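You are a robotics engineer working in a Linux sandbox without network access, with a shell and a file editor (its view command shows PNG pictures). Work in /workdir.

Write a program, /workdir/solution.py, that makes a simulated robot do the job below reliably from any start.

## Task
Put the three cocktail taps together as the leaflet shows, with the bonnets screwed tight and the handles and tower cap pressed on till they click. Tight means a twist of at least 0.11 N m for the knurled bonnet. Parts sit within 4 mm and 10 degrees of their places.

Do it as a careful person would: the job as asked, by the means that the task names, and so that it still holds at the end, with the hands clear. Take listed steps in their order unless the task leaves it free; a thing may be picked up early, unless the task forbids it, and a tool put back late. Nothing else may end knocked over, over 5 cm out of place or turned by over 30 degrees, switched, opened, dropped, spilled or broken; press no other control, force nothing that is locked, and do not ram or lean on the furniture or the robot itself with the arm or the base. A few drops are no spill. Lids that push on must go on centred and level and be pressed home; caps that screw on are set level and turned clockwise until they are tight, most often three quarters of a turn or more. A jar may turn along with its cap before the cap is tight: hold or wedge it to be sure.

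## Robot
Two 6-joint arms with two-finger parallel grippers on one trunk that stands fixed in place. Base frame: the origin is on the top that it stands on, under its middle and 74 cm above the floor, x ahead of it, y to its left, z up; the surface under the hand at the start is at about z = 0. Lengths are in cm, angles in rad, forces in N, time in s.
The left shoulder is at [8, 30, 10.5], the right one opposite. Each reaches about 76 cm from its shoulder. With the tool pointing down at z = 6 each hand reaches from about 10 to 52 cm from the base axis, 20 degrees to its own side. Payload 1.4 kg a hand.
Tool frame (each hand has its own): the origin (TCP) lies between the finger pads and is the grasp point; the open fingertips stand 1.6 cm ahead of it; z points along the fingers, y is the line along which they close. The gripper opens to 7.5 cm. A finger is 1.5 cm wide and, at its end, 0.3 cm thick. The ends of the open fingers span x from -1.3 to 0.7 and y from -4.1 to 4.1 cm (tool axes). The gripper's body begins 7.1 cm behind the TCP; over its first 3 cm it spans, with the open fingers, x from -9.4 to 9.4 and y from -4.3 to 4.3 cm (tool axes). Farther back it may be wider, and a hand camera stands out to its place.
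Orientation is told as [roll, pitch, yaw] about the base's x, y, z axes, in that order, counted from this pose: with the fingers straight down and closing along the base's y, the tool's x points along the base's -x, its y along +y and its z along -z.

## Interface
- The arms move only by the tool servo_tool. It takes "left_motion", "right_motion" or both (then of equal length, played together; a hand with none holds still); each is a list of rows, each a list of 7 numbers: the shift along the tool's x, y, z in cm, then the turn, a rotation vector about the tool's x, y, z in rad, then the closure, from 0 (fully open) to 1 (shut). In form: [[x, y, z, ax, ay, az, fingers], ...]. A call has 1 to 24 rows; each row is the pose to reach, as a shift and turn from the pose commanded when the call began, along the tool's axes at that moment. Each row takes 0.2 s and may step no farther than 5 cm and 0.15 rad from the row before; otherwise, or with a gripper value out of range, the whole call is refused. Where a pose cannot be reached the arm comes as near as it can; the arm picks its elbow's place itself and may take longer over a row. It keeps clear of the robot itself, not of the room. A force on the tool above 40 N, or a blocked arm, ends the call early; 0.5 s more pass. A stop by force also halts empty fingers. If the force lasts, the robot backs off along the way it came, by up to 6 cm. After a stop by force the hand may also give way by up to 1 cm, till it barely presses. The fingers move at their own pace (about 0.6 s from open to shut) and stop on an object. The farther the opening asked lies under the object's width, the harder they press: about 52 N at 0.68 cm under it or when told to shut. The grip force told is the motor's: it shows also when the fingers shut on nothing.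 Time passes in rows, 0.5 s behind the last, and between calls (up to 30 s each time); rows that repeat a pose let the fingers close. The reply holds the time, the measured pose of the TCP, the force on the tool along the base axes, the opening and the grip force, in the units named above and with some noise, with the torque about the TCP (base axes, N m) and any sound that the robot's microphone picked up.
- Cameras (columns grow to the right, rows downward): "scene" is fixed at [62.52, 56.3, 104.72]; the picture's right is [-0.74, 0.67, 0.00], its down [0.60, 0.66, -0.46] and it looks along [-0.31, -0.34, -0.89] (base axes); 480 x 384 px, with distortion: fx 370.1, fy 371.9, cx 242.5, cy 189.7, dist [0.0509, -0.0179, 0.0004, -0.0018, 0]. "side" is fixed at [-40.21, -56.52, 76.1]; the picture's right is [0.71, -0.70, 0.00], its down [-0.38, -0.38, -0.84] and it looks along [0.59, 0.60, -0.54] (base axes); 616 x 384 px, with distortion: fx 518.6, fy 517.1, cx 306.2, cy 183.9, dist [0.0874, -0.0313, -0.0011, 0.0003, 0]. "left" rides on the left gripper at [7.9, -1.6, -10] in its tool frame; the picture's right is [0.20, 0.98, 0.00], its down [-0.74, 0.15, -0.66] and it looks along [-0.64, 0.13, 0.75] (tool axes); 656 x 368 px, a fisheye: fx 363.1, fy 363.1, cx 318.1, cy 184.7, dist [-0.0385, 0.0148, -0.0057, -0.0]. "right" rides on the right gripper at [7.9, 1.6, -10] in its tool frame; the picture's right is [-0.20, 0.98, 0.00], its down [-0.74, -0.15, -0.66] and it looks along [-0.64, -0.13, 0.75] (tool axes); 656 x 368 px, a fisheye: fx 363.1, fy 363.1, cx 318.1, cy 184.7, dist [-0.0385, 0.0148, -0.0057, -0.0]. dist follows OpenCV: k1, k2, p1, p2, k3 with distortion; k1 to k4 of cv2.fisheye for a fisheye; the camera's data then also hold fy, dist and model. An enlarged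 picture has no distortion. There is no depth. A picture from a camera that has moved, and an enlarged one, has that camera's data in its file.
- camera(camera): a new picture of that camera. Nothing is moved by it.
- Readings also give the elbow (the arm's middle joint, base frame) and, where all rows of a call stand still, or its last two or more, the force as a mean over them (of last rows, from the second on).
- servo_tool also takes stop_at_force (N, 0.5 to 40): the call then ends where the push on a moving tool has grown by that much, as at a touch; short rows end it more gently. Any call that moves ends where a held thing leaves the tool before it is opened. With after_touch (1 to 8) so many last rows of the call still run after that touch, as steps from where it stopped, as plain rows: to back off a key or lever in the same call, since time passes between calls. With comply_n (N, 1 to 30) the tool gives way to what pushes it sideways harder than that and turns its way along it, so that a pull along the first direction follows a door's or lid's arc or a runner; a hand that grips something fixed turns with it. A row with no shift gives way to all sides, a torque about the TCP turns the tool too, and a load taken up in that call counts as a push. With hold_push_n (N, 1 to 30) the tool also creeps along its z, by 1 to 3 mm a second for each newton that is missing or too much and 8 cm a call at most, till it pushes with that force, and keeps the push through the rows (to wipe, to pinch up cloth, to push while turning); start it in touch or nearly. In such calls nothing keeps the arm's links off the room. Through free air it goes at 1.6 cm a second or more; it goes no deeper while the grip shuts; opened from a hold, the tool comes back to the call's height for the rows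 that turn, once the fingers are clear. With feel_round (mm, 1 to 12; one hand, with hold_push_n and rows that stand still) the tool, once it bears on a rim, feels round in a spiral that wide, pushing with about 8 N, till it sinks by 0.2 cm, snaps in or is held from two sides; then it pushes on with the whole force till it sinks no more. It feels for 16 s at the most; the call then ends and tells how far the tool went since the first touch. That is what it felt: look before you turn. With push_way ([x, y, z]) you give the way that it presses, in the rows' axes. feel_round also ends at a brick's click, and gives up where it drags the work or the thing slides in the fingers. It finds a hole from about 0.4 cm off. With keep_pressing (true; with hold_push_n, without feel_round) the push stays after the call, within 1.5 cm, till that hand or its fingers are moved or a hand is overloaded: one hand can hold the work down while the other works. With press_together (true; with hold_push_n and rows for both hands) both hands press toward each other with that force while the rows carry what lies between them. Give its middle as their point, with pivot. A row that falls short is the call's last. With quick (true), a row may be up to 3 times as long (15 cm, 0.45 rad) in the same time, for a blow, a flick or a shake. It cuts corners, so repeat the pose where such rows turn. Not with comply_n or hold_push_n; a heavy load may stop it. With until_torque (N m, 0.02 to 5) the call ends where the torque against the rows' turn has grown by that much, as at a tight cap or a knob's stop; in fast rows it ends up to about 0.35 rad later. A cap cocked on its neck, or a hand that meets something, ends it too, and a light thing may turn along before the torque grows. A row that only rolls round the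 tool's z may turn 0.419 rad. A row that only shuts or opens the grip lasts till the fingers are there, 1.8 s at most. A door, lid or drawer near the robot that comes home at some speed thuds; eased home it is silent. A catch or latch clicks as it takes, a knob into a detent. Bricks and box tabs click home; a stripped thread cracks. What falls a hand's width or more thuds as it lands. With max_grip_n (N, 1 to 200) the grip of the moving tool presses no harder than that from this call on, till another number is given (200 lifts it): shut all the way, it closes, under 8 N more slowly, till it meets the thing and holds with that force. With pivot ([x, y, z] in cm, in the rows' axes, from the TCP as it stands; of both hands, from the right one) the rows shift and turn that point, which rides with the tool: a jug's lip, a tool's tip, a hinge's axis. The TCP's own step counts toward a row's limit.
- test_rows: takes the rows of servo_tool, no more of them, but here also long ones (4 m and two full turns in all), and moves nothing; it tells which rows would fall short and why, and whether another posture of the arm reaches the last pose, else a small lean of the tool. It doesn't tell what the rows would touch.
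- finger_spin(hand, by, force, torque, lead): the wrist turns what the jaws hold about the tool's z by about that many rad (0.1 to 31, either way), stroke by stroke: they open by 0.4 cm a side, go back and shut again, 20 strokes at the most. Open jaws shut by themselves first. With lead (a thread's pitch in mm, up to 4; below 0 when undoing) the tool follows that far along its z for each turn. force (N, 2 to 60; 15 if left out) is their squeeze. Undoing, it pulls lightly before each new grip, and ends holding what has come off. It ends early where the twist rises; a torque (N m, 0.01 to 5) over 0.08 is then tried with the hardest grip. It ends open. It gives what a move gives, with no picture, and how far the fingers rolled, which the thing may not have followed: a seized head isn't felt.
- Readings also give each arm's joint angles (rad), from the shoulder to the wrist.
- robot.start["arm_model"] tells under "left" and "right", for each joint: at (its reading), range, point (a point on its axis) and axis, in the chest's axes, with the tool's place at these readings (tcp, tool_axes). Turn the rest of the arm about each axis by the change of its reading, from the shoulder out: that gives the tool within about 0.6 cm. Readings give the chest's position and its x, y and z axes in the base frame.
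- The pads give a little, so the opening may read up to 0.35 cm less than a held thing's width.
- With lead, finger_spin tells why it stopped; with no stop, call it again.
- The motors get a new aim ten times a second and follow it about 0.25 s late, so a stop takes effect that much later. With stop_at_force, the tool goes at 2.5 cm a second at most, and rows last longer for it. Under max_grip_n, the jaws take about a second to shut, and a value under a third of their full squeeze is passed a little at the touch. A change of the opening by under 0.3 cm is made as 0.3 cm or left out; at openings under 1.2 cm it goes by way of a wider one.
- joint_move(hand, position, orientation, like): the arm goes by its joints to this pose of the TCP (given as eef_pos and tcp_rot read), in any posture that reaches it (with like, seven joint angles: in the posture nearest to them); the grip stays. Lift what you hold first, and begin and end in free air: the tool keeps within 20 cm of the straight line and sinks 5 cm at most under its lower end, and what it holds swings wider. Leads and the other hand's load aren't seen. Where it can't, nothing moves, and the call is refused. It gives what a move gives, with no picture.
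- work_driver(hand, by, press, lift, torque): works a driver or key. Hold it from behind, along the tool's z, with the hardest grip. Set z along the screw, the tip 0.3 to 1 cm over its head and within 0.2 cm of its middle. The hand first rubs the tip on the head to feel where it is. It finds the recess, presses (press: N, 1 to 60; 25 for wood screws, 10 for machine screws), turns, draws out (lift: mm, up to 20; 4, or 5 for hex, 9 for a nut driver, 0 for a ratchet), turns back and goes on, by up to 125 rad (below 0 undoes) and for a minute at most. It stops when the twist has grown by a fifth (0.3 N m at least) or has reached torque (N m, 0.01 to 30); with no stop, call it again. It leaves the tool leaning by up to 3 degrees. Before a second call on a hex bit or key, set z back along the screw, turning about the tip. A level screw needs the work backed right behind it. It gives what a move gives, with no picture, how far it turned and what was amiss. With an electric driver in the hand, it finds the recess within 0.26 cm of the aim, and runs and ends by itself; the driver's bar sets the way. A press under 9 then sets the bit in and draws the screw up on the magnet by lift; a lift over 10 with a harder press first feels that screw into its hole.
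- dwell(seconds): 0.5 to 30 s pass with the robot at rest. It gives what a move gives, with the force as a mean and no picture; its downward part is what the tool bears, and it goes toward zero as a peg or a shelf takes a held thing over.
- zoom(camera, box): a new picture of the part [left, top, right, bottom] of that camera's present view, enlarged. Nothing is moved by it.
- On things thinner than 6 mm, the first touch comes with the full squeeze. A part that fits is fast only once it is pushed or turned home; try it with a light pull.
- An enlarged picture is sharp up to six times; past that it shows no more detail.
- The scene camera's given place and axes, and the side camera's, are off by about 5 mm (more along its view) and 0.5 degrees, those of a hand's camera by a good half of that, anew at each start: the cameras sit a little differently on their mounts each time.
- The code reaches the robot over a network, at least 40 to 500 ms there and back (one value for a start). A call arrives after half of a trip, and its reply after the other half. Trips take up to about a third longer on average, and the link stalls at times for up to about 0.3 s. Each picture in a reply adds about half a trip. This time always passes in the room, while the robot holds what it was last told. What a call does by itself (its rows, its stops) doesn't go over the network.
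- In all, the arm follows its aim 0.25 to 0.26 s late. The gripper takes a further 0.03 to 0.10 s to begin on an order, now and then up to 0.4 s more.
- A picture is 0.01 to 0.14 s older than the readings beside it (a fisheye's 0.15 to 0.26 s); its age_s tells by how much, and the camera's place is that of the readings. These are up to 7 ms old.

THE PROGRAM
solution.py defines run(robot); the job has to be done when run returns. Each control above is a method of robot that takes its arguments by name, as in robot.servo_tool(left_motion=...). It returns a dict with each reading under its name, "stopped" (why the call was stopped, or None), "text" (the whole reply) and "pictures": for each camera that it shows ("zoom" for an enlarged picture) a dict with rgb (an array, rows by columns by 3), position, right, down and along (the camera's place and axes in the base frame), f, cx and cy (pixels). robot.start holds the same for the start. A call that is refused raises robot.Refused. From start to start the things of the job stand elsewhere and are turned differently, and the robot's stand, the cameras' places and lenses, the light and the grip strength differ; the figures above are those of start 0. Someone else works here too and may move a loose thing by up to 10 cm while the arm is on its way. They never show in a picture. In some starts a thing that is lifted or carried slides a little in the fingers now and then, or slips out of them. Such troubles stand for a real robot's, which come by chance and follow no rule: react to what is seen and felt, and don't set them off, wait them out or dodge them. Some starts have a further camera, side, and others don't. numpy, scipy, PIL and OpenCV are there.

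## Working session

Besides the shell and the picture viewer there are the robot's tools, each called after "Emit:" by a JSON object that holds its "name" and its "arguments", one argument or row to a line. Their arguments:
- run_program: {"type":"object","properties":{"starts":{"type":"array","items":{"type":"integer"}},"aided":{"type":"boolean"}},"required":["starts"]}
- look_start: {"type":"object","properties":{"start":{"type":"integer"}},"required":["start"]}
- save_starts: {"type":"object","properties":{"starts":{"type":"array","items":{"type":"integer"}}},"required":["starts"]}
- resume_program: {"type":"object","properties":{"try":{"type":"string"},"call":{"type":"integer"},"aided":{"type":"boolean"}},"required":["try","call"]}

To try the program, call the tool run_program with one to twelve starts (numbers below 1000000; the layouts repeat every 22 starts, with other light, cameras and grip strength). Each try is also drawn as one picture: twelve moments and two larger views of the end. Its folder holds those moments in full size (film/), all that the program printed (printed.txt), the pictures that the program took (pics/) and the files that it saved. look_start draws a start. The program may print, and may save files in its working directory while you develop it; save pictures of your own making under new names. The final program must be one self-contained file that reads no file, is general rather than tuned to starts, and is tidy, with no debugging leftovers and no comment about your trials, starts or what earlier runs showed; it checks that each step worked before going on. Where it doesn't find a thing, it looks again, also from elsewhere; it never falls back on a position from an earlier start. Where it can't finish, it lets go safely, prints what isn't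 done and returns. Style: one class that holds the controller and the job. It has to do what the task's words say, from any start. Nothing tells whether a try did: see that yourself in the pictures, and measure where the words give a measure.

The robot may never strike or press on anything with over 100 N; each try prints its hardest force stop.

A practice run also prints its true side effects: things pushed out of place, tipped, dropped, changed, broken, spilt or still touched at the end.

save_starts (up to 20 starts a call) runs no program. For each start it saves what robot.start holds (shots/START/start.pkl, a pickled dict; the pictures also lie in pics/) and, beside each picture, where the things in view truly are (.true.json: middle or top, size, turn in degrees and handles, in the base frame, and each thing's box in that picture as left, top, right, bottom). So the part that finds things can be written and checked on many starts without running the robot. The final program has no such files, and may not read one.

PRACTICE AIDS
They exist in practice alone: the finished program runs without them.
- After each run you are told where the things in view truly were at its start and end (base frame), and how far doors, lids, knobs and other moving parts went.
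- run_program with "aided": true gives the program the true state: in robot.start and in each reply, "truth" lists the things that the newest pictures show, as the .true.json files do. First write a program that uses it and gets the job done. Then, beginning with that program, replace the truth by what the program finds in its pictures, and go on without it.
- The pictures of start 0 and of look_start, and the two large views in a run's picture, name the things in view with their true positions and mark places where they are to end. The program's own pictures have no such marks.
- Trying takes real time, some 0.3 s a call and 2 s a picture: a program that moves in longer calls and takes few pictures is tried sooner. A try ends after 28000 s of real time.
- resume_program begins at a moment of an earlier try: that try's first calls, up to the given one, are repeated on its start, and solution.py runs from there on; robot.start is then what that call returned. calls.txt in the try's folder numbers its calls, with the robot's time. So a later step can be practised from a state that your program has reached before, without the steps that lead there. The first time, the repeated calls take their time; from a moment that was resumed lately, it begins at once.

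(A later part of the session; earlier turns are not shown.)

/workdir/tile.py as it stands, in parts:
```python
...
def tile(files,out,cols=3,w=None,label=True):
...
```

View /workdir/view/a.png

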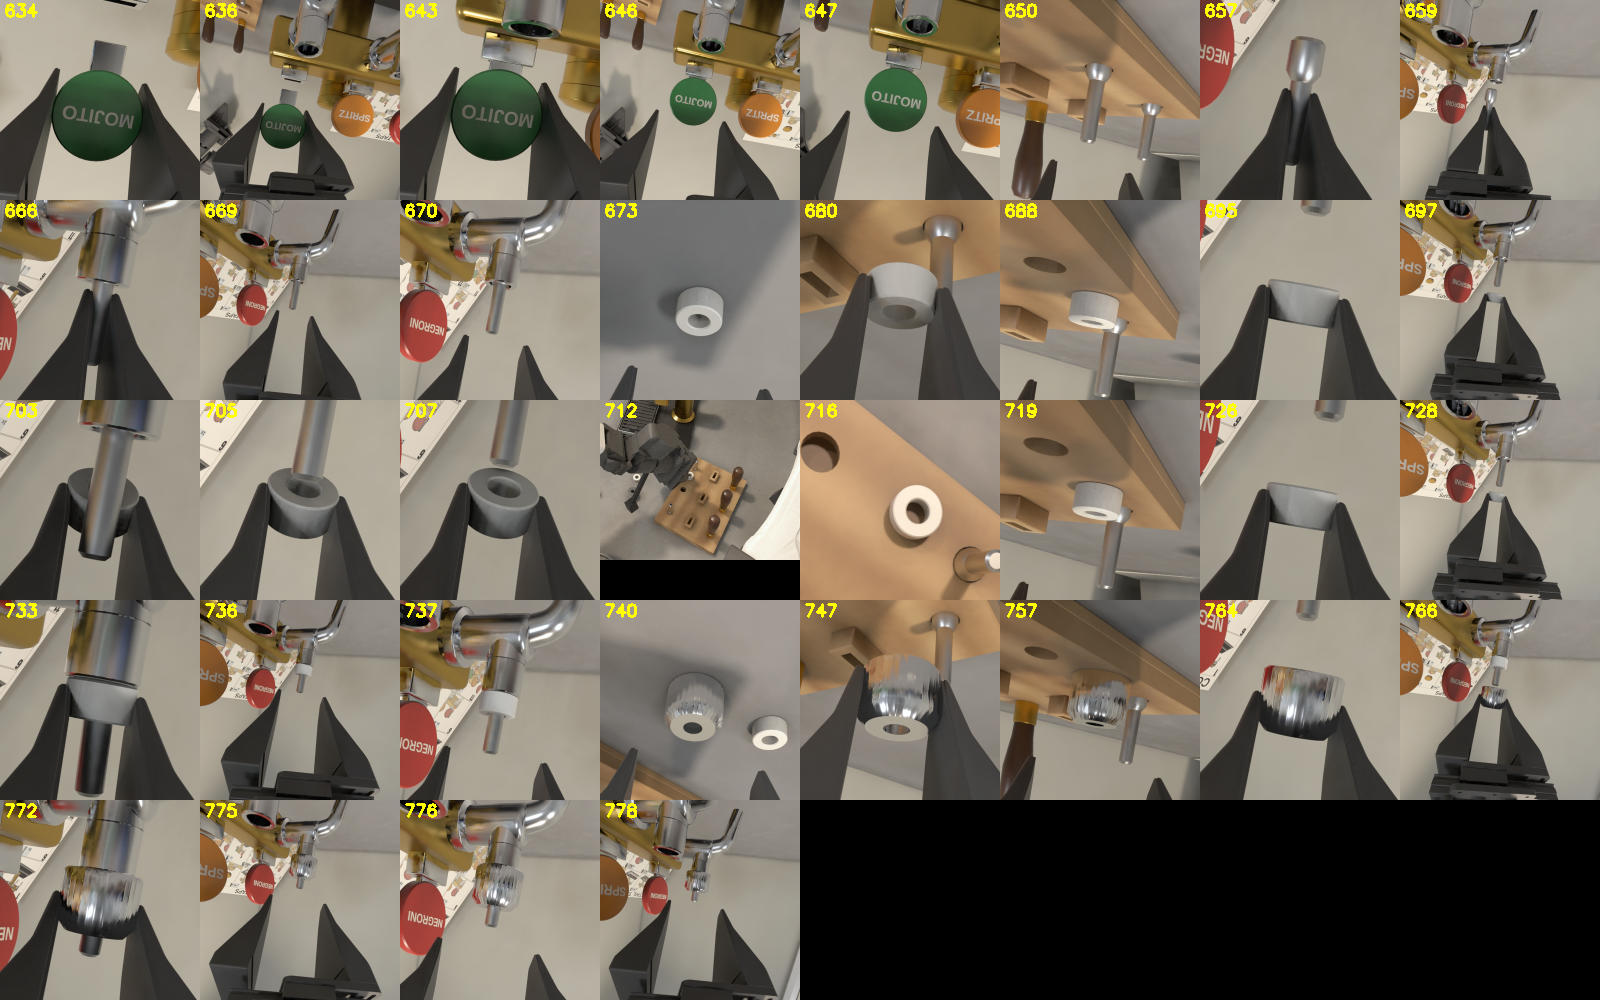

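Emit:
{"name": "run_program", "arguments": {
  "starts": [233,225,238,241,228,232]
}}

```text
start 233: the program ran to its end; ended at 1882 s after 770 calls; force stops 0; side effects: none; picture: runs/049_start233/film.png
truly, at the start (base frame, cm): drip tray middle [23.0, 32.5, 1.1], turned -103.0 degrees; drip grate middle [36.9, 29.2, 1.6], turned -93.0 degrees; negroni badge middle [45.3, -27.9, 4.7], turned -67.0 degrees; valve lever middle [37.7, -23.6, 2.8], turned -67.0 degrees; nylon bush middle [15.2, -13.1, 0.5], turned -80.0 degrees; spritz badge middle [48.0, -34.4, 4.7], turned -67.0 degrees; valve lever middle [40.5, -30.0, 2.8], turned -67.0 degrees; nylon bush middle [22.8, -31.3, 0.5], turned -107.0 degrees; mojito badge middle [42.5, -21.5, 4.7], turned -67.0 degrees; valve lever middle [43.3, -36.4, 2.8], turned -67.0 degrees; nylon bush middle [26.5, -37.2, 0.5], turned -66.0 degrees; tower cap middle [47.0, 20.5, 1.5], turned -90.0 degrees; knurled bonnet middle [10.5, -14.5, 1.1], turned -123.0 degrees; tap handle middle [47.3, -19.5, 5.5], turned -67.0 degrees; knurled bonnet middle [16.4, -30.7, 1.1], turned -56.0 degrees; tap handle middle [50.0, -25.9, 5.5], turned -67.0 degrees
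truly, at the end (base frame, cm): drip tray middle [27.4, 0.4, 1.7], turned -90.0 degrees; drip grate middle [27.5, 0.4, 2.6], turned -90.0 degrees; negroni badge middle [34.6, 8.3, 21.9], turned -89.0 degrees; valve lever middle [29.3, -7.3, 20.1], turned -32.0 degrees; nylon bush middle [29.3, 8.3, 19.9], turned -52.0 degrees; spritz badge middle [34.3, 0.5, 21.9], turned -90.0 degrees; valve lever middle [29.3, 0.5, 20.1], turned -10.0 degrees; nylon bush middle [29.3, -7.3, 19.9], turned -20.0 degrees; mojito badge middle [34.5, -7.3, 21.9], turned -89.0 degrees; valve lever middle [29.3, 8.4, 20.1], turned -1.0 degrees; nylon bush middle [29.4, 0.5, 19.9], turned 5.0 degrees; tower cap middle [39.3, 0.5, 20.5], turned -120.0 degrees; knurled bonnet middle [29.3, 8.3, 19.7], turned -73.0 degrees; tap handle middle [29.3, 8.4, 25.0], turned -20.0 degrees; knurled bonnet middle [29.3, -7.3, 19.7], turned -176.0 degrees; tap handle middle [29.3, -7.3, 25.0], turned -21.0 degrees
All parts are mounted.

start 225: the program ran to its end; ended at 2038 s after 930 calls; force stops 0; side effects: none; picture: runs/049_start225/film.png
truly, at the start (base frame, cm): drip tray middle [23.3, 41.3, 1.1], turned -73.0 degrees; drip grate middle [38.5, 38.5, 1.6], turned -90.0 degrees; negroni badge middle [43.2, -21.4, 4.7], turned -99.0 degrees; valve lever middle [39.1, -13.7, 2.8], turned -99.0 degrees; nylon bush middle [26.3, -7.2, 0.5], turned -119.0 degrees; spritz badge middle [42.1, -28.4, 4.7], turned -99.0 degrees; valve lever middle [38.0, -20.7, 2.8], turned -99.0 degrees; nylon bush middle [19.8, -16.5, 0.5], turned -87.0 degrees; mojito badge middle [44.2, -14.5, 4.7], turned -99.0 degrees; valve lever middle [37.0, -27.6, 2.8], turned -99.0 degrees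; nylon bush middle [16.9, -20.3, 0.5], turned -124.0 degrees; tower cap middle [47.0, 30.5, 1.5], turned -90.0 degrees; knurled bonnet middle [30.2, -18.3, 1.1], turned -77.0 degrees; tap handle middle [49.4, -15.3, 5.5], turned -99.0 degrees; knurled bonnet middle [12.2, -14.1, 1.1], turned -83.0 degrees; tap handle middle [48.3, -22.2, 5.5], turned -99.0 degrees
truly, at the end (base frame, cm): drip tray middle [27.4, 10.5, 1.7], turned -90.0 degrees; drip grate middle [27.5, 10.5, 2.6], turned -90.0 degrees; negroni badge middle [34.5, 18.3, 21.9], turned -91.0 degrees; valve lever middle [29.3, 18.3, 20.1], turned -112.0 degrees; nylon bush middle [29.3, 18.3, 19.9], turned -100.0 degrees; spritz badge middle [34.5, 10.5, 21.9], turned -89.0 degrees; valve lever middle [29.3, 10.5, 20.1], turned -49.0 degrees; mojito badge middle [34.6, 2.7, 21.9], turned -89.0 degrees; valve lever middle [29.3, 2.7, 20.1], turned -43.0 degrees; tower cap middle [39.3, 10.5, 20.5], turned -120.0 degrees; knurled bonnet middle [29.3, 10.5, 19.7], turned -46.0 degrees; tap handle middle [29.3, 2.7, 25.0], turned -59.0 degrees; knurled bonnet middle [29.3, 18.3, 19.7], turned -32.0 degrees; tap handle middle [29.3, 10.5, 25.0], turned -50.0 degrees; knurled bonnet middle [29.3, 2.7, 19.7], turned -77.0 degrees; tap handle middle [29.3, 18.3, 25.0], turned -39.0 degrees
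Setback: the grate slipped out of the fingers
All parts are mounted.

start 238: the program ran to its end; ended at 2139 s after 920 calls; force stops 0; side effects: none; picture: runs/049_start238/film.png
truly, at the start (base frame, cm): drip tray middle [23.3, 43.0, 1.1], turned -77.0 degrees; drip grate middle [42.0, 43.8, 1.6], turned -70.0 degrees; negroni badge middle [37.7, -19.0, 4.7], turned -73.0 degrees; valve lever middle [30.7, -13.8, 2.8], turned -73.0 degrees; nylon bush middle [12.1, 3.1, 0.5], turned -109.0 degrees; spritz badge middle [39.7, -25.7, 4.7], turned -73.0 degrees; valve lever middle [32.7, -20.5, 2.8], turned -73.0 degrees; nylon bush middle [12.0, -15.4, 0.5], turned -115.0 degrees; mojito badge middle [35.7, -12.3, 4.7], turned -73.0 degrees; valve lever middle [34.7, -27.2, 2.8], turned -73.0 degrees; nylon bush middle [19.3, -18.6, 0.5], turned -90.0 degrees; tower cap middle [47.4, 26.8, 1.5], turned -88.0 degrees; knurled bonnet middle [17.4, 0.4, 1.1], turned -102.0 degrees; tap handle middle [40.7, -10.8, 5.5], turned -73.0 degrees; knurled bonnet middle [19.1, -24.4, 1.1], turned -60.0 degrees; tap handle middle [42.7, -17.5, 5.5], turned -73.0 degrees
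truly, at the end (base frame, cm): drip tray middle [27.4, 10.5, 1.7], turned -90.0 degrees; drip grate middle [27.6, 10.5, 2.6], turned -90.0 degrees; negroni badge middle [34.5, 18.3, 21.9], turned -91.0 degrees; valve lever middle [29.3, 18.3, 20.1], turned -38.0 degrees; nylon bush middle [29.3, 10.5, 19.9], turned -164.0 degrees; spritz badge middle [34.6, 10.5, 21.9], turned -90.0 degrees; valve lever middle [29.3, 2.7, 20.1], turned -39.0 degrees; nylon bush middle [29.3, 2.7, 19.9], turned -72.0 degrees; mojito badge middle [34.5, 2.7, 21.9], turned -89.0 degrees; valve lever middle [29.3, 10.5, 20.1], turned -17.0 degrees; nylon bush middle [29.3, 18.3, 19.9], turned -47.0 degrees; tower cap middle [39.3, 10.5, 20.5], turned -109.0 degrees; knurled bonnet middle [29.3, 18.3, 19.7], turned -77.0 degrees; tap handle middle [29.3, 18.3, 25.0], turned -70.0 degrees; knurled bonnet middle [29.3, 2.7, 19.7], turned -110.0 degrees; tap handle middle [29.3, 2.7, 25.0], turned -29.0 degrees
All parts are mounted.

start 241: the program ran to its end; ended at 2235 s after 954 calls; force stops 0; side effects: none; picture: runs/049_start241/film.png
truly, at the start (base frame, cm): drip tray middle [21.9, 43.3, 1.1], turned -85.0 degrees; drip grate middle [39.0, 38.1, 1.6], turned -97.0 degrees; negroni badge middle [40.3, -22.8, 4.7], turned -64.0 degrees; valve lever middle [32.6, -18.7, 2.8], turned -64.0 degrees; nylon bush middle [15.7, 3.3, 0.5], turned -61.0 degrees; spritz badge middle [43.3, -29.1, 4.7], turned -64.0 degrees; valve lever middle [35.6, -25.0, 2.8], turned -64.0 degrees; nylon bush middle [24.8, -18.0, 0.5], turned -121.0 degrees; mojito badge middle [37.2, -16.5, 4.7], turned -64.0 degrees; valve lever middle [38.6, -31.3, 2.8], turned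 -64.0 degrees; nylon bush middle [18.2, -21.3, 0.5], turned -126.0 degrees; tower cap middle [49.1, 28.4, 1.5], turned -99.0 degrees; knurled bonnet middle [12.5, -3.0, 1.1], turned -128.0 degrees; tap handle middle [41.9, -14.2, 5.5], turned -64.0 degrees; knurled bonnet middle [14.1, -13.8, 1.1], turned -115.0 degrees; tap handle middle [45.0, -20.5, 5.5], turned -64.0 degrees
truly, at the end (base frame, cm): drip tray middle [27.4, 10.6, 1.7], turned 90.0 degrees; drip grate middle [27.5, 10.6, 2.6], turned -90.0 degrees; negroni badge middle [34.4, 18.3, 21.9], turned -90.0 degrees; valve lever middle [29.3, 18.3, 20.1], turned -25.0 degrees; nylon bush middle [29.3, 10.5, 19.9], turned -81.0 degrees; spritz badge middle [34.5, 10.5, 21.9], turned -89.0 degrees; valve lever middle [29.3, 2.7, 20.1], turned -12.0 degrees; mojito badge middle [34.5, 2.7, 21.9], turned -89.0 degrees; valve lever middle [29.3, 10.5, 20.1], turned -1.0 degrees; tower cap middle [39.3, 10.5, 20.5], turned -92.0 degrees; knurled bonnet middle [29.3, 10.5, 19.7], turned -138.0 degrees; tap handle middle [29.3, 18.3, 25.0], turned -70.0 degrees; knurled bonnet middle [29.3, 18.3, 19.7], turned -63.0 degrees; tap handle middle [29.3, 10.5, 25.0], turned -20.0 degrees; tap handle middle [29.3, 2.7, 25.0], turned -10.0 degrees; drying board middle [40.3, -22.8, 1.4], turned -64.0 degrees
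Setback: the cap is not where it was
All parts are mounted.

start 228: the program ran to its end; ended at 2485 s after 1147 calls; force stops 0; side effects: none; picture: runs/049_start228/film.png
truly, at the start (base frame, cm): drip tray middle [21.4, 38.6, 1.1], turned -85.0 degrees; drip grate middle [34.0, 43.0, 1.6], turned -82.0 degrees; negroni badge middle [41.2, -22.6, 4.7], turned -58.0 degrees; valve lever middle [33.1, -19.4, 2.8], turned -58.0 degrees; nylon bush middle [13.0, -0.4, 0.5], turned -91.0 degrees; spritz badge middle [44.9, -28.6, 4.7], turned -58.0 degrees; valve lever middle [36.8, -25.4, 2.8], turned -58.0 degrees; nylon bush middle [13.7, -11.8, 0.5], turned -123.0 degrees; mojito badge middle [37.5, -16.7, 4.7], turned -58.0 degrees; valve lever middle [40.5, -31.3, 2.8], turned -58.0 degrees; nylon bush middle [17.2, -22.4, 0.5], turned -84.0 degrees; tower cap middle [47.2, 32.4, 1.5], turned -87.0 degrees; knurled bonnet middle [16.4, -6.3, 1.1], turned -103.0 degrees; tap handle middle [41.9, -14.0, 5.5], turned -58.0 degrees; knurled bonnet middle [19.1, -15.1, 1.1], turned -104.0 degrees; tap handle middle [45.6, -19.9, 5.5], turned -58.0 degrees
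truly, at the end (base frame, cm): drip tray middle [27.4, 10.6, 1.7], turned 90.0 degrees; drip grate middle [27.5, 10.5, 2.6], turned -90.0 degrees; negroni badge middle [34.5, 18.3, 21.9], turned -91.0 degrees; valve lever middle [29.3, 18.3, 20.1], turned -36.0 degrees; nylon bush middle [29.3, 10.5, 19.9], turned -131.0 degrees; spritz badge middle [34.6, 10.5, 21.9], turned -89.0 degrees; valve lever middle [29.3, 2.7, 20.1], turned -14.0 degrees; nylon bush middle [29.3, 18.3, 19.9], turned -92.0 degrees; mojito badge middle [34.7, 2.7, 21.9], turned -90.0 degrees; valve lever middle [29.3, 10.6, 20.1], turned 1.0 degrees; nylon bush middle [29.3, 2.7, 19.9], turned -5.0 degrees; tower cap middle [39.3, 10.5, 20.5], turned -118.0 degrees; knurled bonnet middle [29.3, 10.5, 19.7], turned -129.0 degrees; tap handle middle [29.3, 18.3, 25.0], turned -59.0 degrees; knurled bonnet middle [29.3, 18.3, 19.7], turned -60.0 degrees; tap handle middle [29.3, 10.6, 25.0], turned -9.0 degrees
Setback: the bonnet is not where it was
Setback: the right arm stopped on its way: right hand out of reach, approached as far as the arm can
Setback: something is in the left hand's way
Setback: the bonnet is not where it was
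All parts are mounted.

start 232: the program ran to its end; ended at 2530 s after 941 calls; force stops 0; side effects: none; picture: runs/049_start232/film.png
truly, at the start (base frame, cm): drip tray middle [23.4, 39.4, 1.1], turned -103.0 degrees; drip grate middle [38.3, 37.6, 1.6], turned -93.0 degrees; negroni badge middle [48.0, -17.8, 4.7], turned -107.0 degrees; valve lever middle [45.1, -9.6, 2.8], turned -107.0 degrees; nylon bush middle [23.1, -8.8, 0.5], turned -95.0 degrees; spritz badge middle [46.0, -24.5, 4.7], turned -107.0 degrees; valve lever middle [43.0, -16.3, 2.8], turned -107.0 degrees; nylon bush middle [29.6, -10.3, 0.5], turned -78.0 degrees; mojito badge middle [50.1, -11.1, 4.7], turned -107.0 degrees; valve lever middle [41.0, -23.0, 2.8], turned -107.0 degrees; nylon bush middle [23.5, -27.6, 0.5], turned -115.0 degrees; tower cap middle [47.3, 34.5, 1.5], turned -89.0 degrees; knurled bonnet middle [16.4, -5.3, 1.1], turned -83.0 degrees; tap handle middle [55.0, -12.7, 5.5], turned -107.0 degrees; knurled bonnet middle [15.5, -22.5, 1.1], turned -77.0 degrees; tap handle middle [53.0, -19.4, 5.5], turned -107.0 degrees
truly, at the end (base frame, cm): drip tray middle [27.4, 10.5, 1.7], turned 90.0 degrees; drip grate middle [27.5, 10.5, 2.6], turned -90.0 degrees; negroni badge middle [34.5, 18.3, 21.9], turned -90.0 degrees; valve lever middle [29.3, 18.3, 20.1], turned -70.0 degrees; nylon bush middle [29.3, 10.5, 19.9], turned -63.0 degrees; spritz badge middle [34.6, 10.5, 21.9], turned -89.0 degrees; valve lever middle [29.3, 10.5, 20.1], turned -78.0 degrees; nylon bush middle [29.3, 18.3, 19.9], turned -59.0 degrees; mojito badge middle [34.5, 2.7, 21.9], turned -92.0 degrees; valve lever middle [29.3, 2.7, 20.1],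 turned -72.0 degrees; nylon bush middle [29.3, 2.7, 19.9], turned -62.0 degrees; tower cap middle [39.3, 10.5, 20.5], turned -129.0 degrees; knurled bonnet middle [29.3, 2.7, 19.7], turned 155.0 degrees; tap handle middle [29.3, 2.7, 25.0], turned -80.0 degrees; knurled bonnet middle [29.3, 18.3, 19.7], turned 7.0 degrees; tap handle middle [29.3, 10.5, 25.0], turned -60.0 degrees
Setback: the tray slipped out of the fingers
Setback: the bonnet is not where it was
Setback: a pose is out of the right arm's reach
Setback: a pose is out of the right arm's reach
All parts are mounted.
```

```bash
cd /workdir && ls runs/049_start233/film && cat > ends.py <<'EOF'
import sys,glob,cv2
from dev import tile
ims=[]
for r in sorted(glob.glob('/workdir/runs/%s_start*'%sys.argv[1])):
    im=cv2.imread(r+'/film.png')[600:1000,0:640]; im=cv2.resize(im[:,60:580],None,fx=1.25,fy=1.25,interpolation=cv2.INTER_CUBIC); cv2.putText(im,r.split('/')[-1],(4,20),0,.6,(0,255,255),2); ims.append(im)
tile(ims,'/workdir/view/a.png',int(sys.argv[2]) if len(sys.argv)>2 else 3)
EOF
python3 ends.py 049
```

```text
00_0s.png
01_57s.png
02_112s.png
03_166s.png
04_267s.png
05_419s.png
06_651s.png
07_856s.png
08_1054s.png
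09_1240s.png
10_1532s.png
11_1882s.png
```

View /workdir/view/a.png

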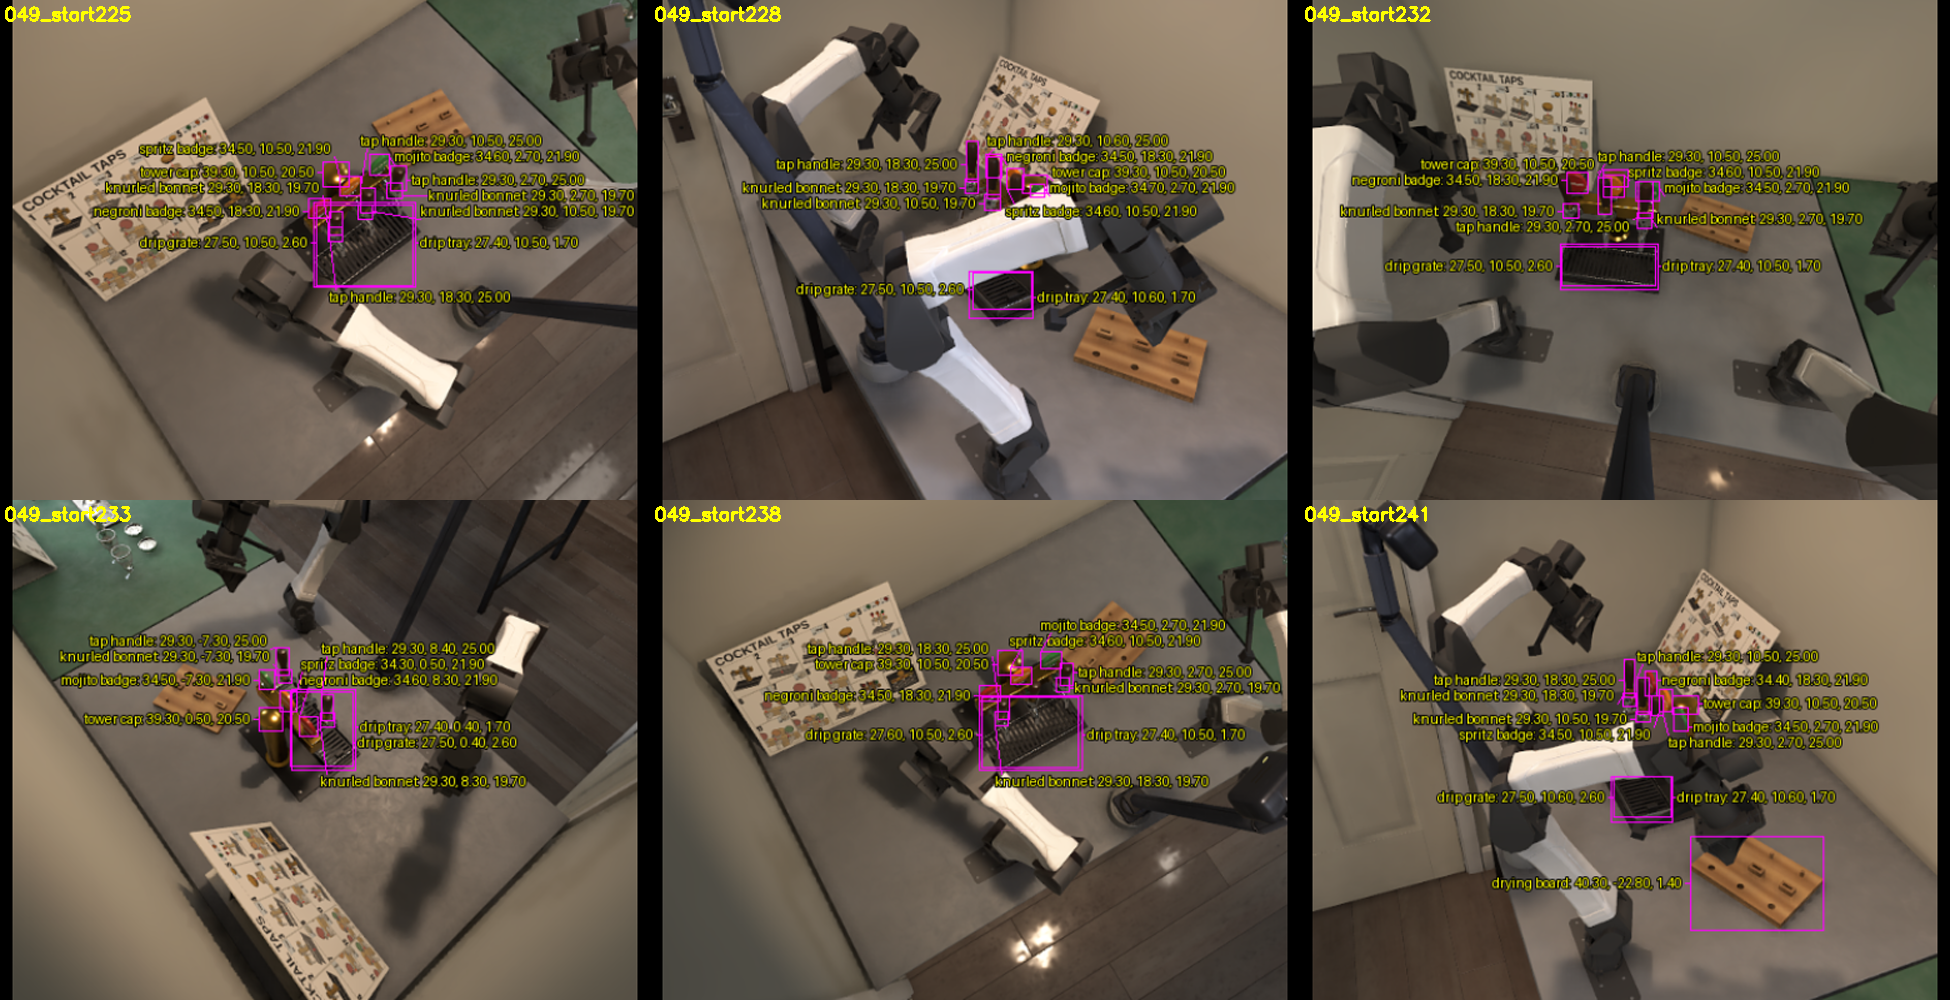

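```bash
cd /workdir && cat st5.py; cat q2.py; ls shots | tr '\n' ' '; ls runs | tr '\n' ' '
```

```text
from study3 import *
def truthworld(S,tower=(50.5,-9.3,-90)):
    d=world('035_start53'); d.doubts=[]; old=d.stand; d.stand=inv(shift(*tower[:2])@turn(2,tower[2]*DEG))
    d.room=d.room[:2]+moved(d.stand@inv(old),d.room[2:]); d.sounds=[]
    for a in d.arms: a.flaws=USUAL_FLAWS; a.sights=[]
    T=truths(S,d.stand); rack=T[-1].pose
    if rack[0,0]<0: rack=rack@turn(2,np.pi)
    d.things=d.things[:2]+[thing_at('rack',rack)]
    for t in T[:-1]:
        if t.kind in BADGES: d.things+=[thing_at(k,shift(*t.pose[:2,3],1.4)@turn(2,heading(rack))@shift(x,0,z)) for k,x,z in ((t.kind,0,0),('handle',5.2,0),('lever',-5.2,-.9))]
        elif t.kind not in('handle','lever'): d.things.append(thing_at(t.kind,levelled(t.pose,0)))
    if sum(t.kind=='bonnet' for t in d.things)<3: d.things.append(thing_at('bonnet',d.stand@shift(12,17.6)))
    return d
def shoves(d,kind,goal):
    t=next(t for t in d.things if t.kind==kind and not t.done); B=inv(d.stand)
    def push(thing,p,f):
        tip=apply(B@p.begin,1.5*Z); print('   push',p.arm.name,'drag' if p.way[2] else 'side','tip',tip.round(1),'r %.1f'%norm(tip[:2]-d.footing(p.arm)[:2,3]),'z',(B@p.begin)[:3,2].round(2),'way',(B[:3,:3]@p.move).round(1),'v %.1f'%p.value,'q',d.joints_for(p.arm,p.begin).round(2),end=' ')
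    d.push=push
    for n in range(9):
        t0=time.time(); m=d.plan(t,goal)
        if m.value>-9: return True
        try: d.shove(t,goal)
        except dev.Setback as e: print('  ',e,round(time.time()-t0)); t.lost=t.fell=False; return False
        t.lost=t.fell=False; print('->',(B@t.pose)[:2,3].round(1),round(heading(B@t.pose)/DEG)+90,round(time.time()-t0),flush=True)
if __name__=='__main__':
    d=truthworld(int(sys.argv[1])); N=int(sys.argv[2])
    for step in STEPS[:N]:
        for kind,goal in (d.best_order(step) if len(step)>1 else step):
            if kind in FLAT+('cap',): shoves(d,kind,goal)
            print(sim(d,kind,goal),flush=True)
from study3 import *
import glob
def load(run,cp):
    C=load_class(); d=C.__new__(C); vars(d).update(pickle.load(open(f'runs/{run}/state_{cp}.pkl','rb'))); d.reply={'left_width':7.5,'right_width':7.5,'t':0}; return d
if __name__=='__main__':
  for run in ('044_start97','044_start82'):
    cp=max(int(l.split()[0][1:]) for l in open(f'runs/{run}/log.txt') if 'checkpoint done red' in l)
    d=load(run,cp); t=d.one('orange'); goal=STEPS[3][1][1]; H=PARTS['orange'].holds
    print(run,cp,t.pose[:3,3],heading(t.pose)/DEG,[ (k.kind,k.done) for k in d.things if k.kind in BADGES])
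    for arm in d.arms:
        take=d.grips(arm,t,t.pose,H)[0]; put=d.grips(arm,t,goal,H,True)[0]; put2=d.grips(arm,t,goal@turn(2,np.pi),H,True)[0]
        for h,a,b,c in zip(H,take,put,put2):
            if max(a,b,c)>0: print(arm.name,h.width,round(np.arccos(-h.pose[2,2])/DEG),h.pose[:2,2].round(1),'take %.1f put %.1f putrev %.1f cost %.1f'%(a,b,c,h.cost))
    print(name(d.plan(t,goal)))
0 1 10 11 12 13 14 15 16 17 18 19 2 22 25 3 31 4 5 6 7 8 9 002_start1 003_start0 004_start6 005_start16 005_start3 005_start6 005_start9 006_start6 007_start3 007_start6 008_start6 009_start3 010_start6 011_start6 012_start6 013_start6 014_start6 015_start6 016_start6 017_start6 018_start6 019_start0 019_start1 019_start13 019_start2 019_start3 019_start4 019_start5 019_start7 019_start8 019_start9 020_start0 020_start1 020_start2 020_start3 021_start0 021_start13 021_start4 021_start7 021_start9 022_start0 022_start6 023_start0 023_start6 024_start0 024_start6 025_start0 025_start6 026_start0 027_start0 028_start0 029_start0 030_start0 030_start1 030_start2 030_start4 031_start0 031_start1 031_start2 031_start4 032_start3 032_start5 033_start0 035_start45 035_start46 035_start48 035_start50 035_start51 035_start52 035_start53 035_start54 035_start55 035_start56 035_start57 035_start58 036_start47 036_start67 036_start68 036_start79 037_start76 037_start79 038_start76 039_start88 039_start92 040_start88 040_start92 041_start100 041_start103 042_start60 042_start75 043_start60 043_start75 044_start82 044_start97 045_start112 045_start123 045_start20 045_start21 046_start104 046_start119 046_start131 046_start143 047_start119 048_start222 048_start229 049_start225 049_start228 049_start232 049_start233 049_start238 049_start241 
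```

```bash
cd /workdir && cat src/c_shapes.py
```

```text
# ---------------------------------------------------------------- the things

def fingers(width):
    """The gripper's fingers in the tool frame."""
    tip, corner = ($t0x, 0, $t0z), ($b0x, 0, $b0z)
    back = [($a0x, $a0y, $a0z), ($a1x, $a1y, $a1z), ($a2x, $a2y, $a2z)]
    slant = [($b1x, $b1y, $b1z), ($b2x, $b2y, $b2z)]
    pieces = ([tip, corner, *back[:2], slant[0], (0.45, 0, -0.7), (-0.6, 0.15, 1.5), (-2.4, 0.05, -0.6)],
              [*back[1:], slant[1], (0.45, 0, -0.7), (-2.4, 0.05, -0.6), (0.4, 0.4, -6), (0.4, 2.4, -6),
               (-7, 0.6, -6), (-7, 2.3, -6)])
    finger = shape(solids=[ConvexHull(p).equations * [1, 1, 1, -1] for p in pieces],
                   lines=[(tip, corner), (tip, back[0]), back[:2], back[1:], slant])
    hand = joined(*[(np.diag([1, k, 1, 1]) @ shift(y=width / 2), finger) for k in (1, -1)])
    hand.solids.append(block((-9.7, -6.3, -12), (1.1, 6.3, -6.0)))
    return hand


FINGERTIPS = edges(fingers(0), Z, 0.15)[0]


def touching(poses, spot, way):
    """Shifts tool poses so that the shut fingertips come down to a spot's height and up to it along a way.
    Also gives how far above their lowest point they touch."""
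    skin = FINGERTIPS @ np.swapaxes(poses[:, :3, :3], 1, 2)
    lowest = skin[..., 2].min(1)
    ahead = np.where(skin[..., 2] < lowest[:, None] + 1.05, skin @ way, -9)
    first = ahead > ahead.max(1, keepdims=True) - 0.03
    touch = (skin * first[..., None]).sum(1) / first.sum(1)[:, None]
    poses = poses.copy()
    poses[:, :3, 3] = spot - np.c_[touch[:, :2], lowest]
    return poses, touch[:, 2] - lowest


TAPS = (7.8, 0.0, -7.8)
NECK_X, NECK_Z, SLOT_X, SLOT_Z, COLUMN_Z, SEAT_X, PLATE_Z = $fx, 19.4, $sx, $sz, $colz, $seatx, 0.6
BADGES, FLAT, ROUND = ("red", "orange", "green"), ("tray", "grate"), ("cap", "lever", "bush", "bonnet", "handle")
SMALL = ("bush", "bonnet")
RACK_ROW = (7.0, 0.0, -7.0)


def tower_shape():
    top = [(-4.8, y, 18.5) for y in (-9.8, -5.5, -2.5, 2.5, 5.5, 9.8)]
    sides = [(x, y, 16.6) for x in (-6.6, -3.0) for y in (-10, -5, -3, 3, 5, 10)]
    column = [(2.6 * np.cos(a), 2.6 * np.sin(a), z) for a in np.arange(6) * 60 * DEG for z in (4, 10)]
    body = shape(
        solids=[cone($cr, 0, $cr, COLUMN_Z, 20), block((-3.2, -1.6, 15), (-1, 1.6, 18.4))]
        + moved(shift(SEAT_X), walls(5.08, 12.59, 0.4, $seatz)),
        lines=frame(SEAT_X - $seata, SEAT_X + $seata, -$seatb, $seatb, $seatz),
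        rings=[ring(Z * COLUMN_Z, $cr), ring(Z * COLUMN_Z, $cri), ring(Z * $footz, $fr)]
        + [ring((x, y, PLATE_Z), 0.48) for x in ($wx0, $wx1) for y in ($wy, -$wy)],
        cones=[(Z * 2, Z * 19.9, $cr, $cr)],
        paint=[("brass", p) for p in top + sides + column]
        + [("dark", (x, y, PLATE_Z)) for x in (-15, -9, 1) for y in (-10, -5, 5, 10)])
    tap = shape(
        solids=[block((SLOT_X - $sw, -$sl, 18), (SLOT_X + $sw, $sl, SLOT_Z)),
                rod((NECK_X, 0, 16.5), (NECK_X, 0, NECK_Z), $fro, 12), rod((-6.5, 0, 16.4), (-11.4, 0, 16.4), 1.2),
                rod((-6.5, 0, 16.4), (-7.7, 0, 16.4), 1.6), rod((-11.2, 0, 16.4), (-12.5, 0, 15.3), 0.9, 6),
                rod((-12.6, 0, 15.6), (-13.07, 0, 12.3), 0.55, 8)],
        lines=frame(SLOT_X - $hw, SLOT_X + $hw, -$hl, $hl, SLOT_Z)
        + frame(SLOT_X - $sw, SLOT_X + $sw, -$sl, $sl, SLOT_Z),
        rings=[ring((NECK_X, 0, NECK_Z), r) for r in ($fro, $fri)],
        cones=[((NECK_X, 0, 17.7), (NECK_X, 0, NECK_Z - 0.1), $fro, $fro),
               (($sp0x, 0, 14.4), ($sp1x, 0, 12.6), $sp0r, $sp0r)])
    bar = rounded(($bx0, -$by, $bz0), ($bx1, $by, $bz1), $br)
    plate = rounded(($px0, -$py, $pz0), ($px1, $py, PLATE_Z), $pr)
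    return joined(*[(np.eye(4), s) for s in (body, bar, plate)], *[(shift(y=y), tap) for y in TAPS])


def badge_shape(colour):
    disc = lathe([(0, -$dt), ($dr, -$dt), ($dr, $dt), (0, $dt)],
                 [(colour, (x, y, z)) for x, y in ((1.5, 0), (-1.5, 0), (1.2, 1.2), (-1.2, -1.2)) for z in (0.4, -0.4)])
    tab = shape(solids=[block((-0.25, -$tabw, 0), (0.25, $tabw, 1.7))],
                lines=[((x, y, 0.2), (x, y, 1.6)) for x in (-0.25, 0.25) for y in (-$tabw, $tabw)]
                + frame(-$tabt, $tabt, -$tabb, $tabb, $tabz))
    middle = shift(z=$dz) @ turn(1, np.pi / 2)
    return altered(joined((middle, disc), (np.eye(4), tab)), disc=middle)


def rack_shape():
    board = shape(solids=[block((-$rx0, -$ry, 0), ($rx1, $ry, 1.4))],
                  lines=frame(-$rx0, $rx1, -$ry, $ry, 1.4) + frame(-$rx2, $rx3, -$ry2, $ry2, 0),
                  paint=[("wood", (x, y, 1.4)) for x in (-6, -2.7, 2.7, 6) for y in (-9.5, -3.5, 3.5, 9.5)])
    holder = shape(solids=[block((-0.75, -1.45, 1.4), (0.75, 1.45, $holdz))])
    return joined((np.eye(4), board), *[(shift(y=y), holder) for y in RACK_ROW])


def tray_shape():
    a, b, h = $traya, $trayb, 2.2

    def sides(a, b, z):
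        return [((x, 0.6 - b, z), (x, b - 0.6, z)) for x in (a, -a)] \
            + [((0.6 - a, y, z), (a - 0.6, y, z)) for y in (b, -b)]

    return shape(solids=[block((-a, -b, 0), (a, b, 0.15)), *walls(a, b, 0.15, h)],
                 lines=sides($rima, $rimb, h) + sides(a, b, $trayl),
                 soft=frame(-$trayc, $trayc, -$trayd, $trayd, 0.15))


def grate_shape():
    a, b, h = $ga, $gb, $gh
    bars = shape(solids=[block((-a, -b, 0.8), (a, b, h))]
                 + [block((x - 0.2, -b, 0), (x + 0.2, b, h)) for x in (a - 0.2, 0.2 - a)],
                 lines=frame(-a, a, -b, b, h) + [((x, -b, 0), (x, b, 0)) for x in (a, -a)]
                 + [((-3.5, y + d, h), (3.5, y + d, h)) for y in np.linspace(-$gs, $gs, 18) for d in ($gw, -$gw)],
                 paint=[("dark", (x, y, h)) for x in (-3, 0, 3) for y in np.linspace(-10.5, 10.5, 8)])
    tab = rounded((-$gta, -$gtb, h), ($gta, $gtb, $gtz), 0.1)
    return altered(joined((np.eye(4), bars), (shift(y=$gty), tab), (shift(y=-$gty), tab)), pitch=2 * $gs / 17)


def band(colour, r, *heights):
    """Paint all round a turned shape."""
    return [(colour, (r * np.cos(a), r * np.sin(a), z)) for a in np.arange(6) * 60 * DEG for z in heights]


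def leaflet_shape():
    corners = [(0, -21, 0.3), (0, 21, 0.3), (14.85, 21, 26), (14.85, -21, 26)]
    return shape(solids=[ConvexHull(corners + [(17, 21, 0), (17, -21, 0)]).equations * [1, 1, 1, -1]],
                 lines=zip(corners, corners[1:] + corners[:1]),
                 paint=[("white", (14.85 * k, y, 0.4 + 25.7 * k)) for k in (0.03, 0.5, 0.97) for y in (-20, -9, 9, 20)])


SHAPES = {
    "leaflet": leaflet_shape(),
    "tower": tower_shape(), "rack": rack_shape(), "tray": tray_shape(), "grate": grate_shape(),
    **{colour: badge_shape(colour) for colour in BADGES},
    "cap": lathe([(0, 0), ($c0r, 0), ($c0r, $c0z), ($c1r, $c0z), ($c1r, $c1z), ($c2r, $c2z), (0.5, $c3z), (0, $c3z)],
                 band("brass", 1.7, 2.7) + band("brass", 2.7, 1.4)),
    "lever": lathe([(0, 0), ($l0r, 0), ($l1r, $l1z), ($l1r, $l2z), ($l2r, $l3z), ($l2r, $l4z), ($l3r, 4.6), (0, 4.6)]),
    "bush": lathe([(0, 0), ($ur, 0), ($ur3, $uz), ($ur2, $uH), ($uh, $uH), ($uh, 0.9)],
                  [("white", (x, y, 1.0)) for x in (-0.5, 0.5) for y in (-0.5, 0.5)]),
    "bonnet": lathe([(0, 0), ($nr, 0), ($nr, $nz), ($nr2, 2.2), ($nh, 2.2), ($nh, 2.0)], [("dark", Z * 2.2)]),
    "handle": lathe([(0, 0), ($h0r, 0), ($h0r, $h0z), ($h1r, $h0z), ($h2r, $h2z), ($h3r, $h3z), ($h4r, $h4z),
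                     ($h5r, $h5z), (0.3, 8.2), (0, 8.2)], band("brown", 1.1, 4.5, 6, 7.2)),
}
SHAPES["stocked rack"] = joined((np.eye(4), SHAPES["rack"]), *[
    (shift(x, y, 1.4), altered(SHAPES[kind], paint=[])) for y in RACK_ROW
    for x, kind in ((0, "red"), (5.2, "handle"))])
HULLS = {kind: hull(s, 1.5) for kind, s in SHAPES.items()}
BOUNDS = {kind: np.percentile(hull(s, 0.2), (0, 100), axis=0) + [[-0.5], [0.5]] for kind, s in SHAPES.items()}
# How a thing may lie once it has fallen, and how high the tops are on which it may land.
RESTS = {kind: [toppled(SHAPES[kind], a * DEG) for a in angles] for kind, angles in {
    "tray": (0,), "grate": (0,), "cap": (0, 90, 180), "bonnet": (0, 90, 180), "bush": (0, 90), "lever": (0, 94.4),
    "handle": (0, 86.6), **dict.fromkeys(BADGES, (0, 90))}.items()}
TOPS = {"tower": PLATE_Z, "rack": 1.4, "tray": 0.15, "grate": 1.5}
# What a fit has to reach to count: the share of its edges found, its colours, and the share of it that shows.
PROOF = {"leaflet": (0.72, 0.4, 0.5), "stocked rack": (0.68, 0.35, 0.55), "grate": (0.7, 0, 0.45),
         "tray": (0.7, 0, 0.6), "cap": (0.65, 0.5, 0.45), "bush": (0.6, 0.5, 0.7), "bonnet": (0.52, 0, 0.75),
         "rack": (0.68, 0, 0), "lever": (0.53, 0, 0.5), "handle": (0.6, 0, 0.5),
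         **dict.fromkeys(BADGES, (0.55, 0.3, 0.5))}
# The things on the table, the most striking first, and the score from which a place is worth a closer look.
LIKELY = {"leaflet": 0.4, "stocked rack": 0.38, "grate": 0.42, "tray": 0.42, "cap": 0.42, "bush": 0.55, "bonnet": 0.25}
RANK = {kind: i for i, kind in enumerate(LIKELY)}
TABLE = np.array([[-46.0, -52.0], [32.0, 58.0]])       # the top about the tower; walls stand behind and to the left
SPOTS = np.mgrid[TABLE[0, 0]:TABLE[1, 0] + 1:2, TABLE[0, 1]:TABLE[1, 1] + 1:2, 0:1][..., 0].transpose(1, 2, 0)


def thing_at(kind, pose):
    return Record(kind=kind, pose=pose, lost=pose is None, fell=False, tumbled=False, searches=0, shoves=[],
                  move=None, placed=False, done=False)


def is_round(kind, pose):
    """Whether a thing at a pose is the same however it is turned on the table."""
    return kind in ROUND and abs(pose[2, 2]) > 0.7


def alike(kind, pose):
    """The poses at which a thing lies as it does at the given one."""
    poses = pose @ turn(2, np.arange(0, 360, 10 if kind in ROUND else 180) * DEG)
    if kind == "bush" and pose[2, 2] < 0.7:
        return np.vstack([poses, poses @ shift(z=1) @ turn(1, np.pi)])
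    return poses[:1] if kind in BADGES and pose[2, 2] > 0.7 else poses


def covers(thing, points):
    """Which points lie within the outline of a thing, seen from above."""
    back = inv(levelled(thing.pose, 0))
    outer, local = apply(back @ thing.pose, HULLS[thing.kind])[:, :2], apply(back, points)[:, :2]
    return ((local > outer.min(0) - 0.5) & (local < outer.max(0) + 0.5)).all(1)


def stands_in(thing, rack):
    return thing.pose is not None and thing.pose[2, 3] < 3 and covers(rack, thing.pose[None, :3, 3])[0]


def propped(kind, pose, out, rise, overhang=0.0):
    """The pose of a lying thing once that side of it which lies toward out rests on something."""
    flat = levelled(pose, 0)
    points = apply(inv(flat) @ pose, HULLS[kind])
    hinge = out * (points @ out).min() + Z * points[:, 2].min()
    slope = np.arctan(rise / (np.ptp(points @ out) - overhang))
    return flat @ twist(np.r_[hinge, np.cross(out, Z) * slope]) @ shift(*-hinge) @ inv(flat) @ pose


def middle_of(kind, pose):
    return apply(pose, BOUNDS[kind].mean(0))


def pushes(kind, pose):
    """Where a fingertip can move a thing along, which way it presses there, and the ways it can then go.
    On a flat top it drags the thing."""
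    flat = levelled(pose, 0)[:3, :3]
    ways = turn(2, np.arange(12) * 30 * DEG)[:, :3, :3] @ flat
    points = apply(pose, hull(SHAPES[kind], 0.3))
    foot = np.r_[middle_of(kind, pose)[:2], points[:, 2].min() + 0.1]
    sides = [(apply(pose, spot), flat @ way) for spot, way in PARTS[kind].faces] or [
        (foot + R[:, 0] * local[np.abs(local[:, 1]) < 1, 0].min(), R[:, 0])
        for R, local in zip(ways, (points - foot) @ ways)]
    tops = [apply(pose, (x, y, 1.5)) for x in (-3.1, 3.1) for y in (-10.2, 10.2) if kind == "grate"]
    if kind in BADGES and abs(pose[2, 2]) < 0.3:
        tops = [apply(pose, 4 * Z) + 0.3 * Z]
    return [(spot, way, [way]) for spot, way in sides] + [(spot, -Z, ways[:, :, 0]) for spot in tops]


def pushed(kind, pose, spot, way, step=1.5):
    """The poses that a thing goes through as a spot on it is moved along, step by step."""
    while True:
        lever = (spot - middle_of(kind, pose)) * [1, 1, 0]
        angle = np.cross(lever, way)[2] * step / (GYRATION ** 2 + lever @ lever)
        pose, spot = shift(*spot + step * way) @ turn(2, angle) @ shift(*-spot) @ pose, spot + step * way
        yield pose


def holds(spot, width, tilts, best, yaws=(0,), bite=0.1, floor=0.12, margin=2.2, cost=0.0, out=0 * X):
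    """Ways to hold a thing, with the fingers reaching past a spot on it by bite, but no lower than floor.
    out leads away from the thing where it is held by a wall."""
    ways = []
    for tilt, yaw in product(tilts, yaws):
        pose = shift(*spot) @ pointing(tilt, yaw) @ shift(-np.clip(tilt / 100, -0.3, 0.15), 0, bite - 1.6)
        lowest = apply(pose, [(0.6, 0, 1.6), (-0.65, 0, 1.5), (-1.3, 0, 0.7)])[:, 2].min()
        ways.append(Record(pose=shift(z=max(floor - lowest, 0)) @ pose, width=width, opening=min(width + margin, 7.5),
                           cost=cost + 0.03 * abs(tilt - best), out=out, low=False))
    return ways


def rescue(kind, height, width, yaws=(0, 180), margin=2.2):
    """Ways to pick up a thing that has fallen over, at a height on its axis."""
    return [altered(hold, pose=inv(rest) @ hold.pose, low=spot[2] < 1)
            for rest in RESTS[kind][1:] for spot in [apply(rest, height * Z)]
            for hold in holds(spot, width, range(-50, 55, 10), 0, yaws, min(spot[2], 1.2), 0.08, margin)]


def both_sides(ways):
    return ways + [altered(hold, pose=turn(2, np.pi) @ hold.pose, out=-hold.out) for hold in ways]


def faces(spots, normal, thickness):
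    """Where a wall, and its like at the other side of a thing, can be pushed: (spot, way)."""
    return [(np.multiply(spot, (k, k, 1)) - way * thickness / 2, way)
            for spot in spots for k in (1, -1) for way in (normal, -normal)]


def part(holds, squeeze, depth, lift, rescue=(), aside=0.0, faces=(), click=False, snug=None):
    """depth: how far it goes in, the last of that snugly. lift: how far it is raised to be carried.
    aside: how far beside its place it is set down, to be pushed there."""
    return Record(holds=holds, squeeze=squeeze, depth=depth, snug=snug or depth, lift=lift, rescue=list(rescue),
                  aside=aside, faces=faces, click=click)


GYRATION = 7.0      # how far from their middle the friction of the tray and the grate acts
LOW, STEEP = range(-30, 50, 10), (-40, -30, -20, -10, 0, 10, *range(20, 65, 5), 70)
PARTS = {
    "tray": part(both_sides(holds((0, 11.87, 0), 0.35, LOW, 10, (0, 180), floor=0.65, cost=0.5, out=Y)
                            + [hold for y in (0, -8, 8) for hold in holds(
                                (4.37, y, 0), 0.35, LOW, 10, (90, -90), floor=0.65, cost=abs(y) / 5, out=X)]),
                 200, 0.63, 3.0, aside=3.7,
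                 faces=faces([(4.35, y, 1.15) for y in (0, -3, 3, -9, 9)], X, 0.3) + faces([(0, 11.85, 1.15)], Y, 0.3)),
    "grate": part(both_sides(holds((0, 11, 1.85), 1.05, LOW, 15, (0, 180), floor=1.7, out=Y)), 200, 1.8, 3.0, aside=4.0,
                  faces=faces([(0, 11, 2.1)], Y, 1.04) + faces([(0, 11, 2.1)], X, 2.4)
                  + faces([(0, 1, 0.75), (0, 10, 0.75)], X, 8.1)),
    "cap": part(holds(0.9 * Z, 5.4, STEEP, 20), 60, 0.95, 3.0, rescue("cap", 1.5, 5.4), click=True),
    "lever": part(holds(2.4 * Z, 0.8, range(15, 80, 5), 25, bite=0.3), 40, 1.6, 3.6, rescue("lever", 2.9, 0.8)),
    "bush": part(holds(0.38 * Z, 1.9, (*STEEP, 57), 25), 25, 3.0, 4.4, rescue("bush", 0.65, 1.9)),
    "bonnet": part(holds(0.4 * Z, 2.9, STEEP, 25) + holds(1.2 * Z, 2.9, (56, 58), 25), 40, 3.3, 4.9,
                   rescue("bonnet", 1.0, 2.9), snug=1.5),
    "handle": part(holds(5.2 * Z, 2.36, range(25, 75, 5), 35, bite=0.6), 60, 1.5, 4.0, rescue("handle", 5.8, 2.36),
                   click=True),
    **dict.fromkeys(BADGES, part(
        holds(3.6 * Z, 0.62, range(25, 75, 5), 35, (90, -90), cost=2.5)
        + [altered(hold, pose=shift(z=-0.9) @ hold.pose)
           for hold in holds(4.0 * Z, 5.0, range(25, 95, 5), 35, (0, 180), 1.4, margin=1.3)],
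        40, 1.4, 3.6, rescue("red", 4.0, 5.0, (0, 25, -25, 45, -45, 180, 155, -155, 135, -135), 1.6)))}

# The leaflet's steps, each a list of parts with their places.
TAP_PARTS = {"lever": 17.8, "bush": 19.4, "bonnet": 19.1, "handle": 20.9}
THREAD, TURNS = 0.5, 3.3        # how far a bonnet sinks as it is screwed down, and in how many turns
STROKE_STEP = 7.5 * DEG
STEPS = [[("tray", shift(SEAT_X, 0, PLATE_Z))], [("grate", shift(SEAT_X, 0, 1.0))], [("cap", shift(z=19.0))],
         [(colour, shift(SLOT_X, y, 18.6)) for colour, y in zip(BADGES, TAPS)]] \
    + [[(kind, shift(NECK_X, y, z)) for y in taps] for taps in (TAPS[:1], TAPS[1:]) for kind, z in TAP_PARTS.items()]
```

Emit:
{"name": "save_starts", "arguments": {
  "starts": [228,232,241,20,21]
}}

```text
shots/228: start.pkl, pics/000_scene.true.json, pics/000_right.true.json, pics/000_left.true.json, pics/000_side.true.json
shots/232: start.pkl, pics/000_scene.true.json, pics/000_right.true.json, pics/000_left.true.json, pics/000_side.true.json
shots/241: start.pkl, pics/000_scene.true.json, pics/000_right.true.json, pics/000_left.true.json, pics/000_side.true.json
shots/20: start.pkl, pics/000_scene.true.json, pics/000_right.true.json, pics/000_left.true.json, pics/000_side.true.json
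shots/21: start.pkl, pics/000_scene.true.json, pics/000_right.true.json, pics/000_left.true.json, pics/000_side.true.json
```

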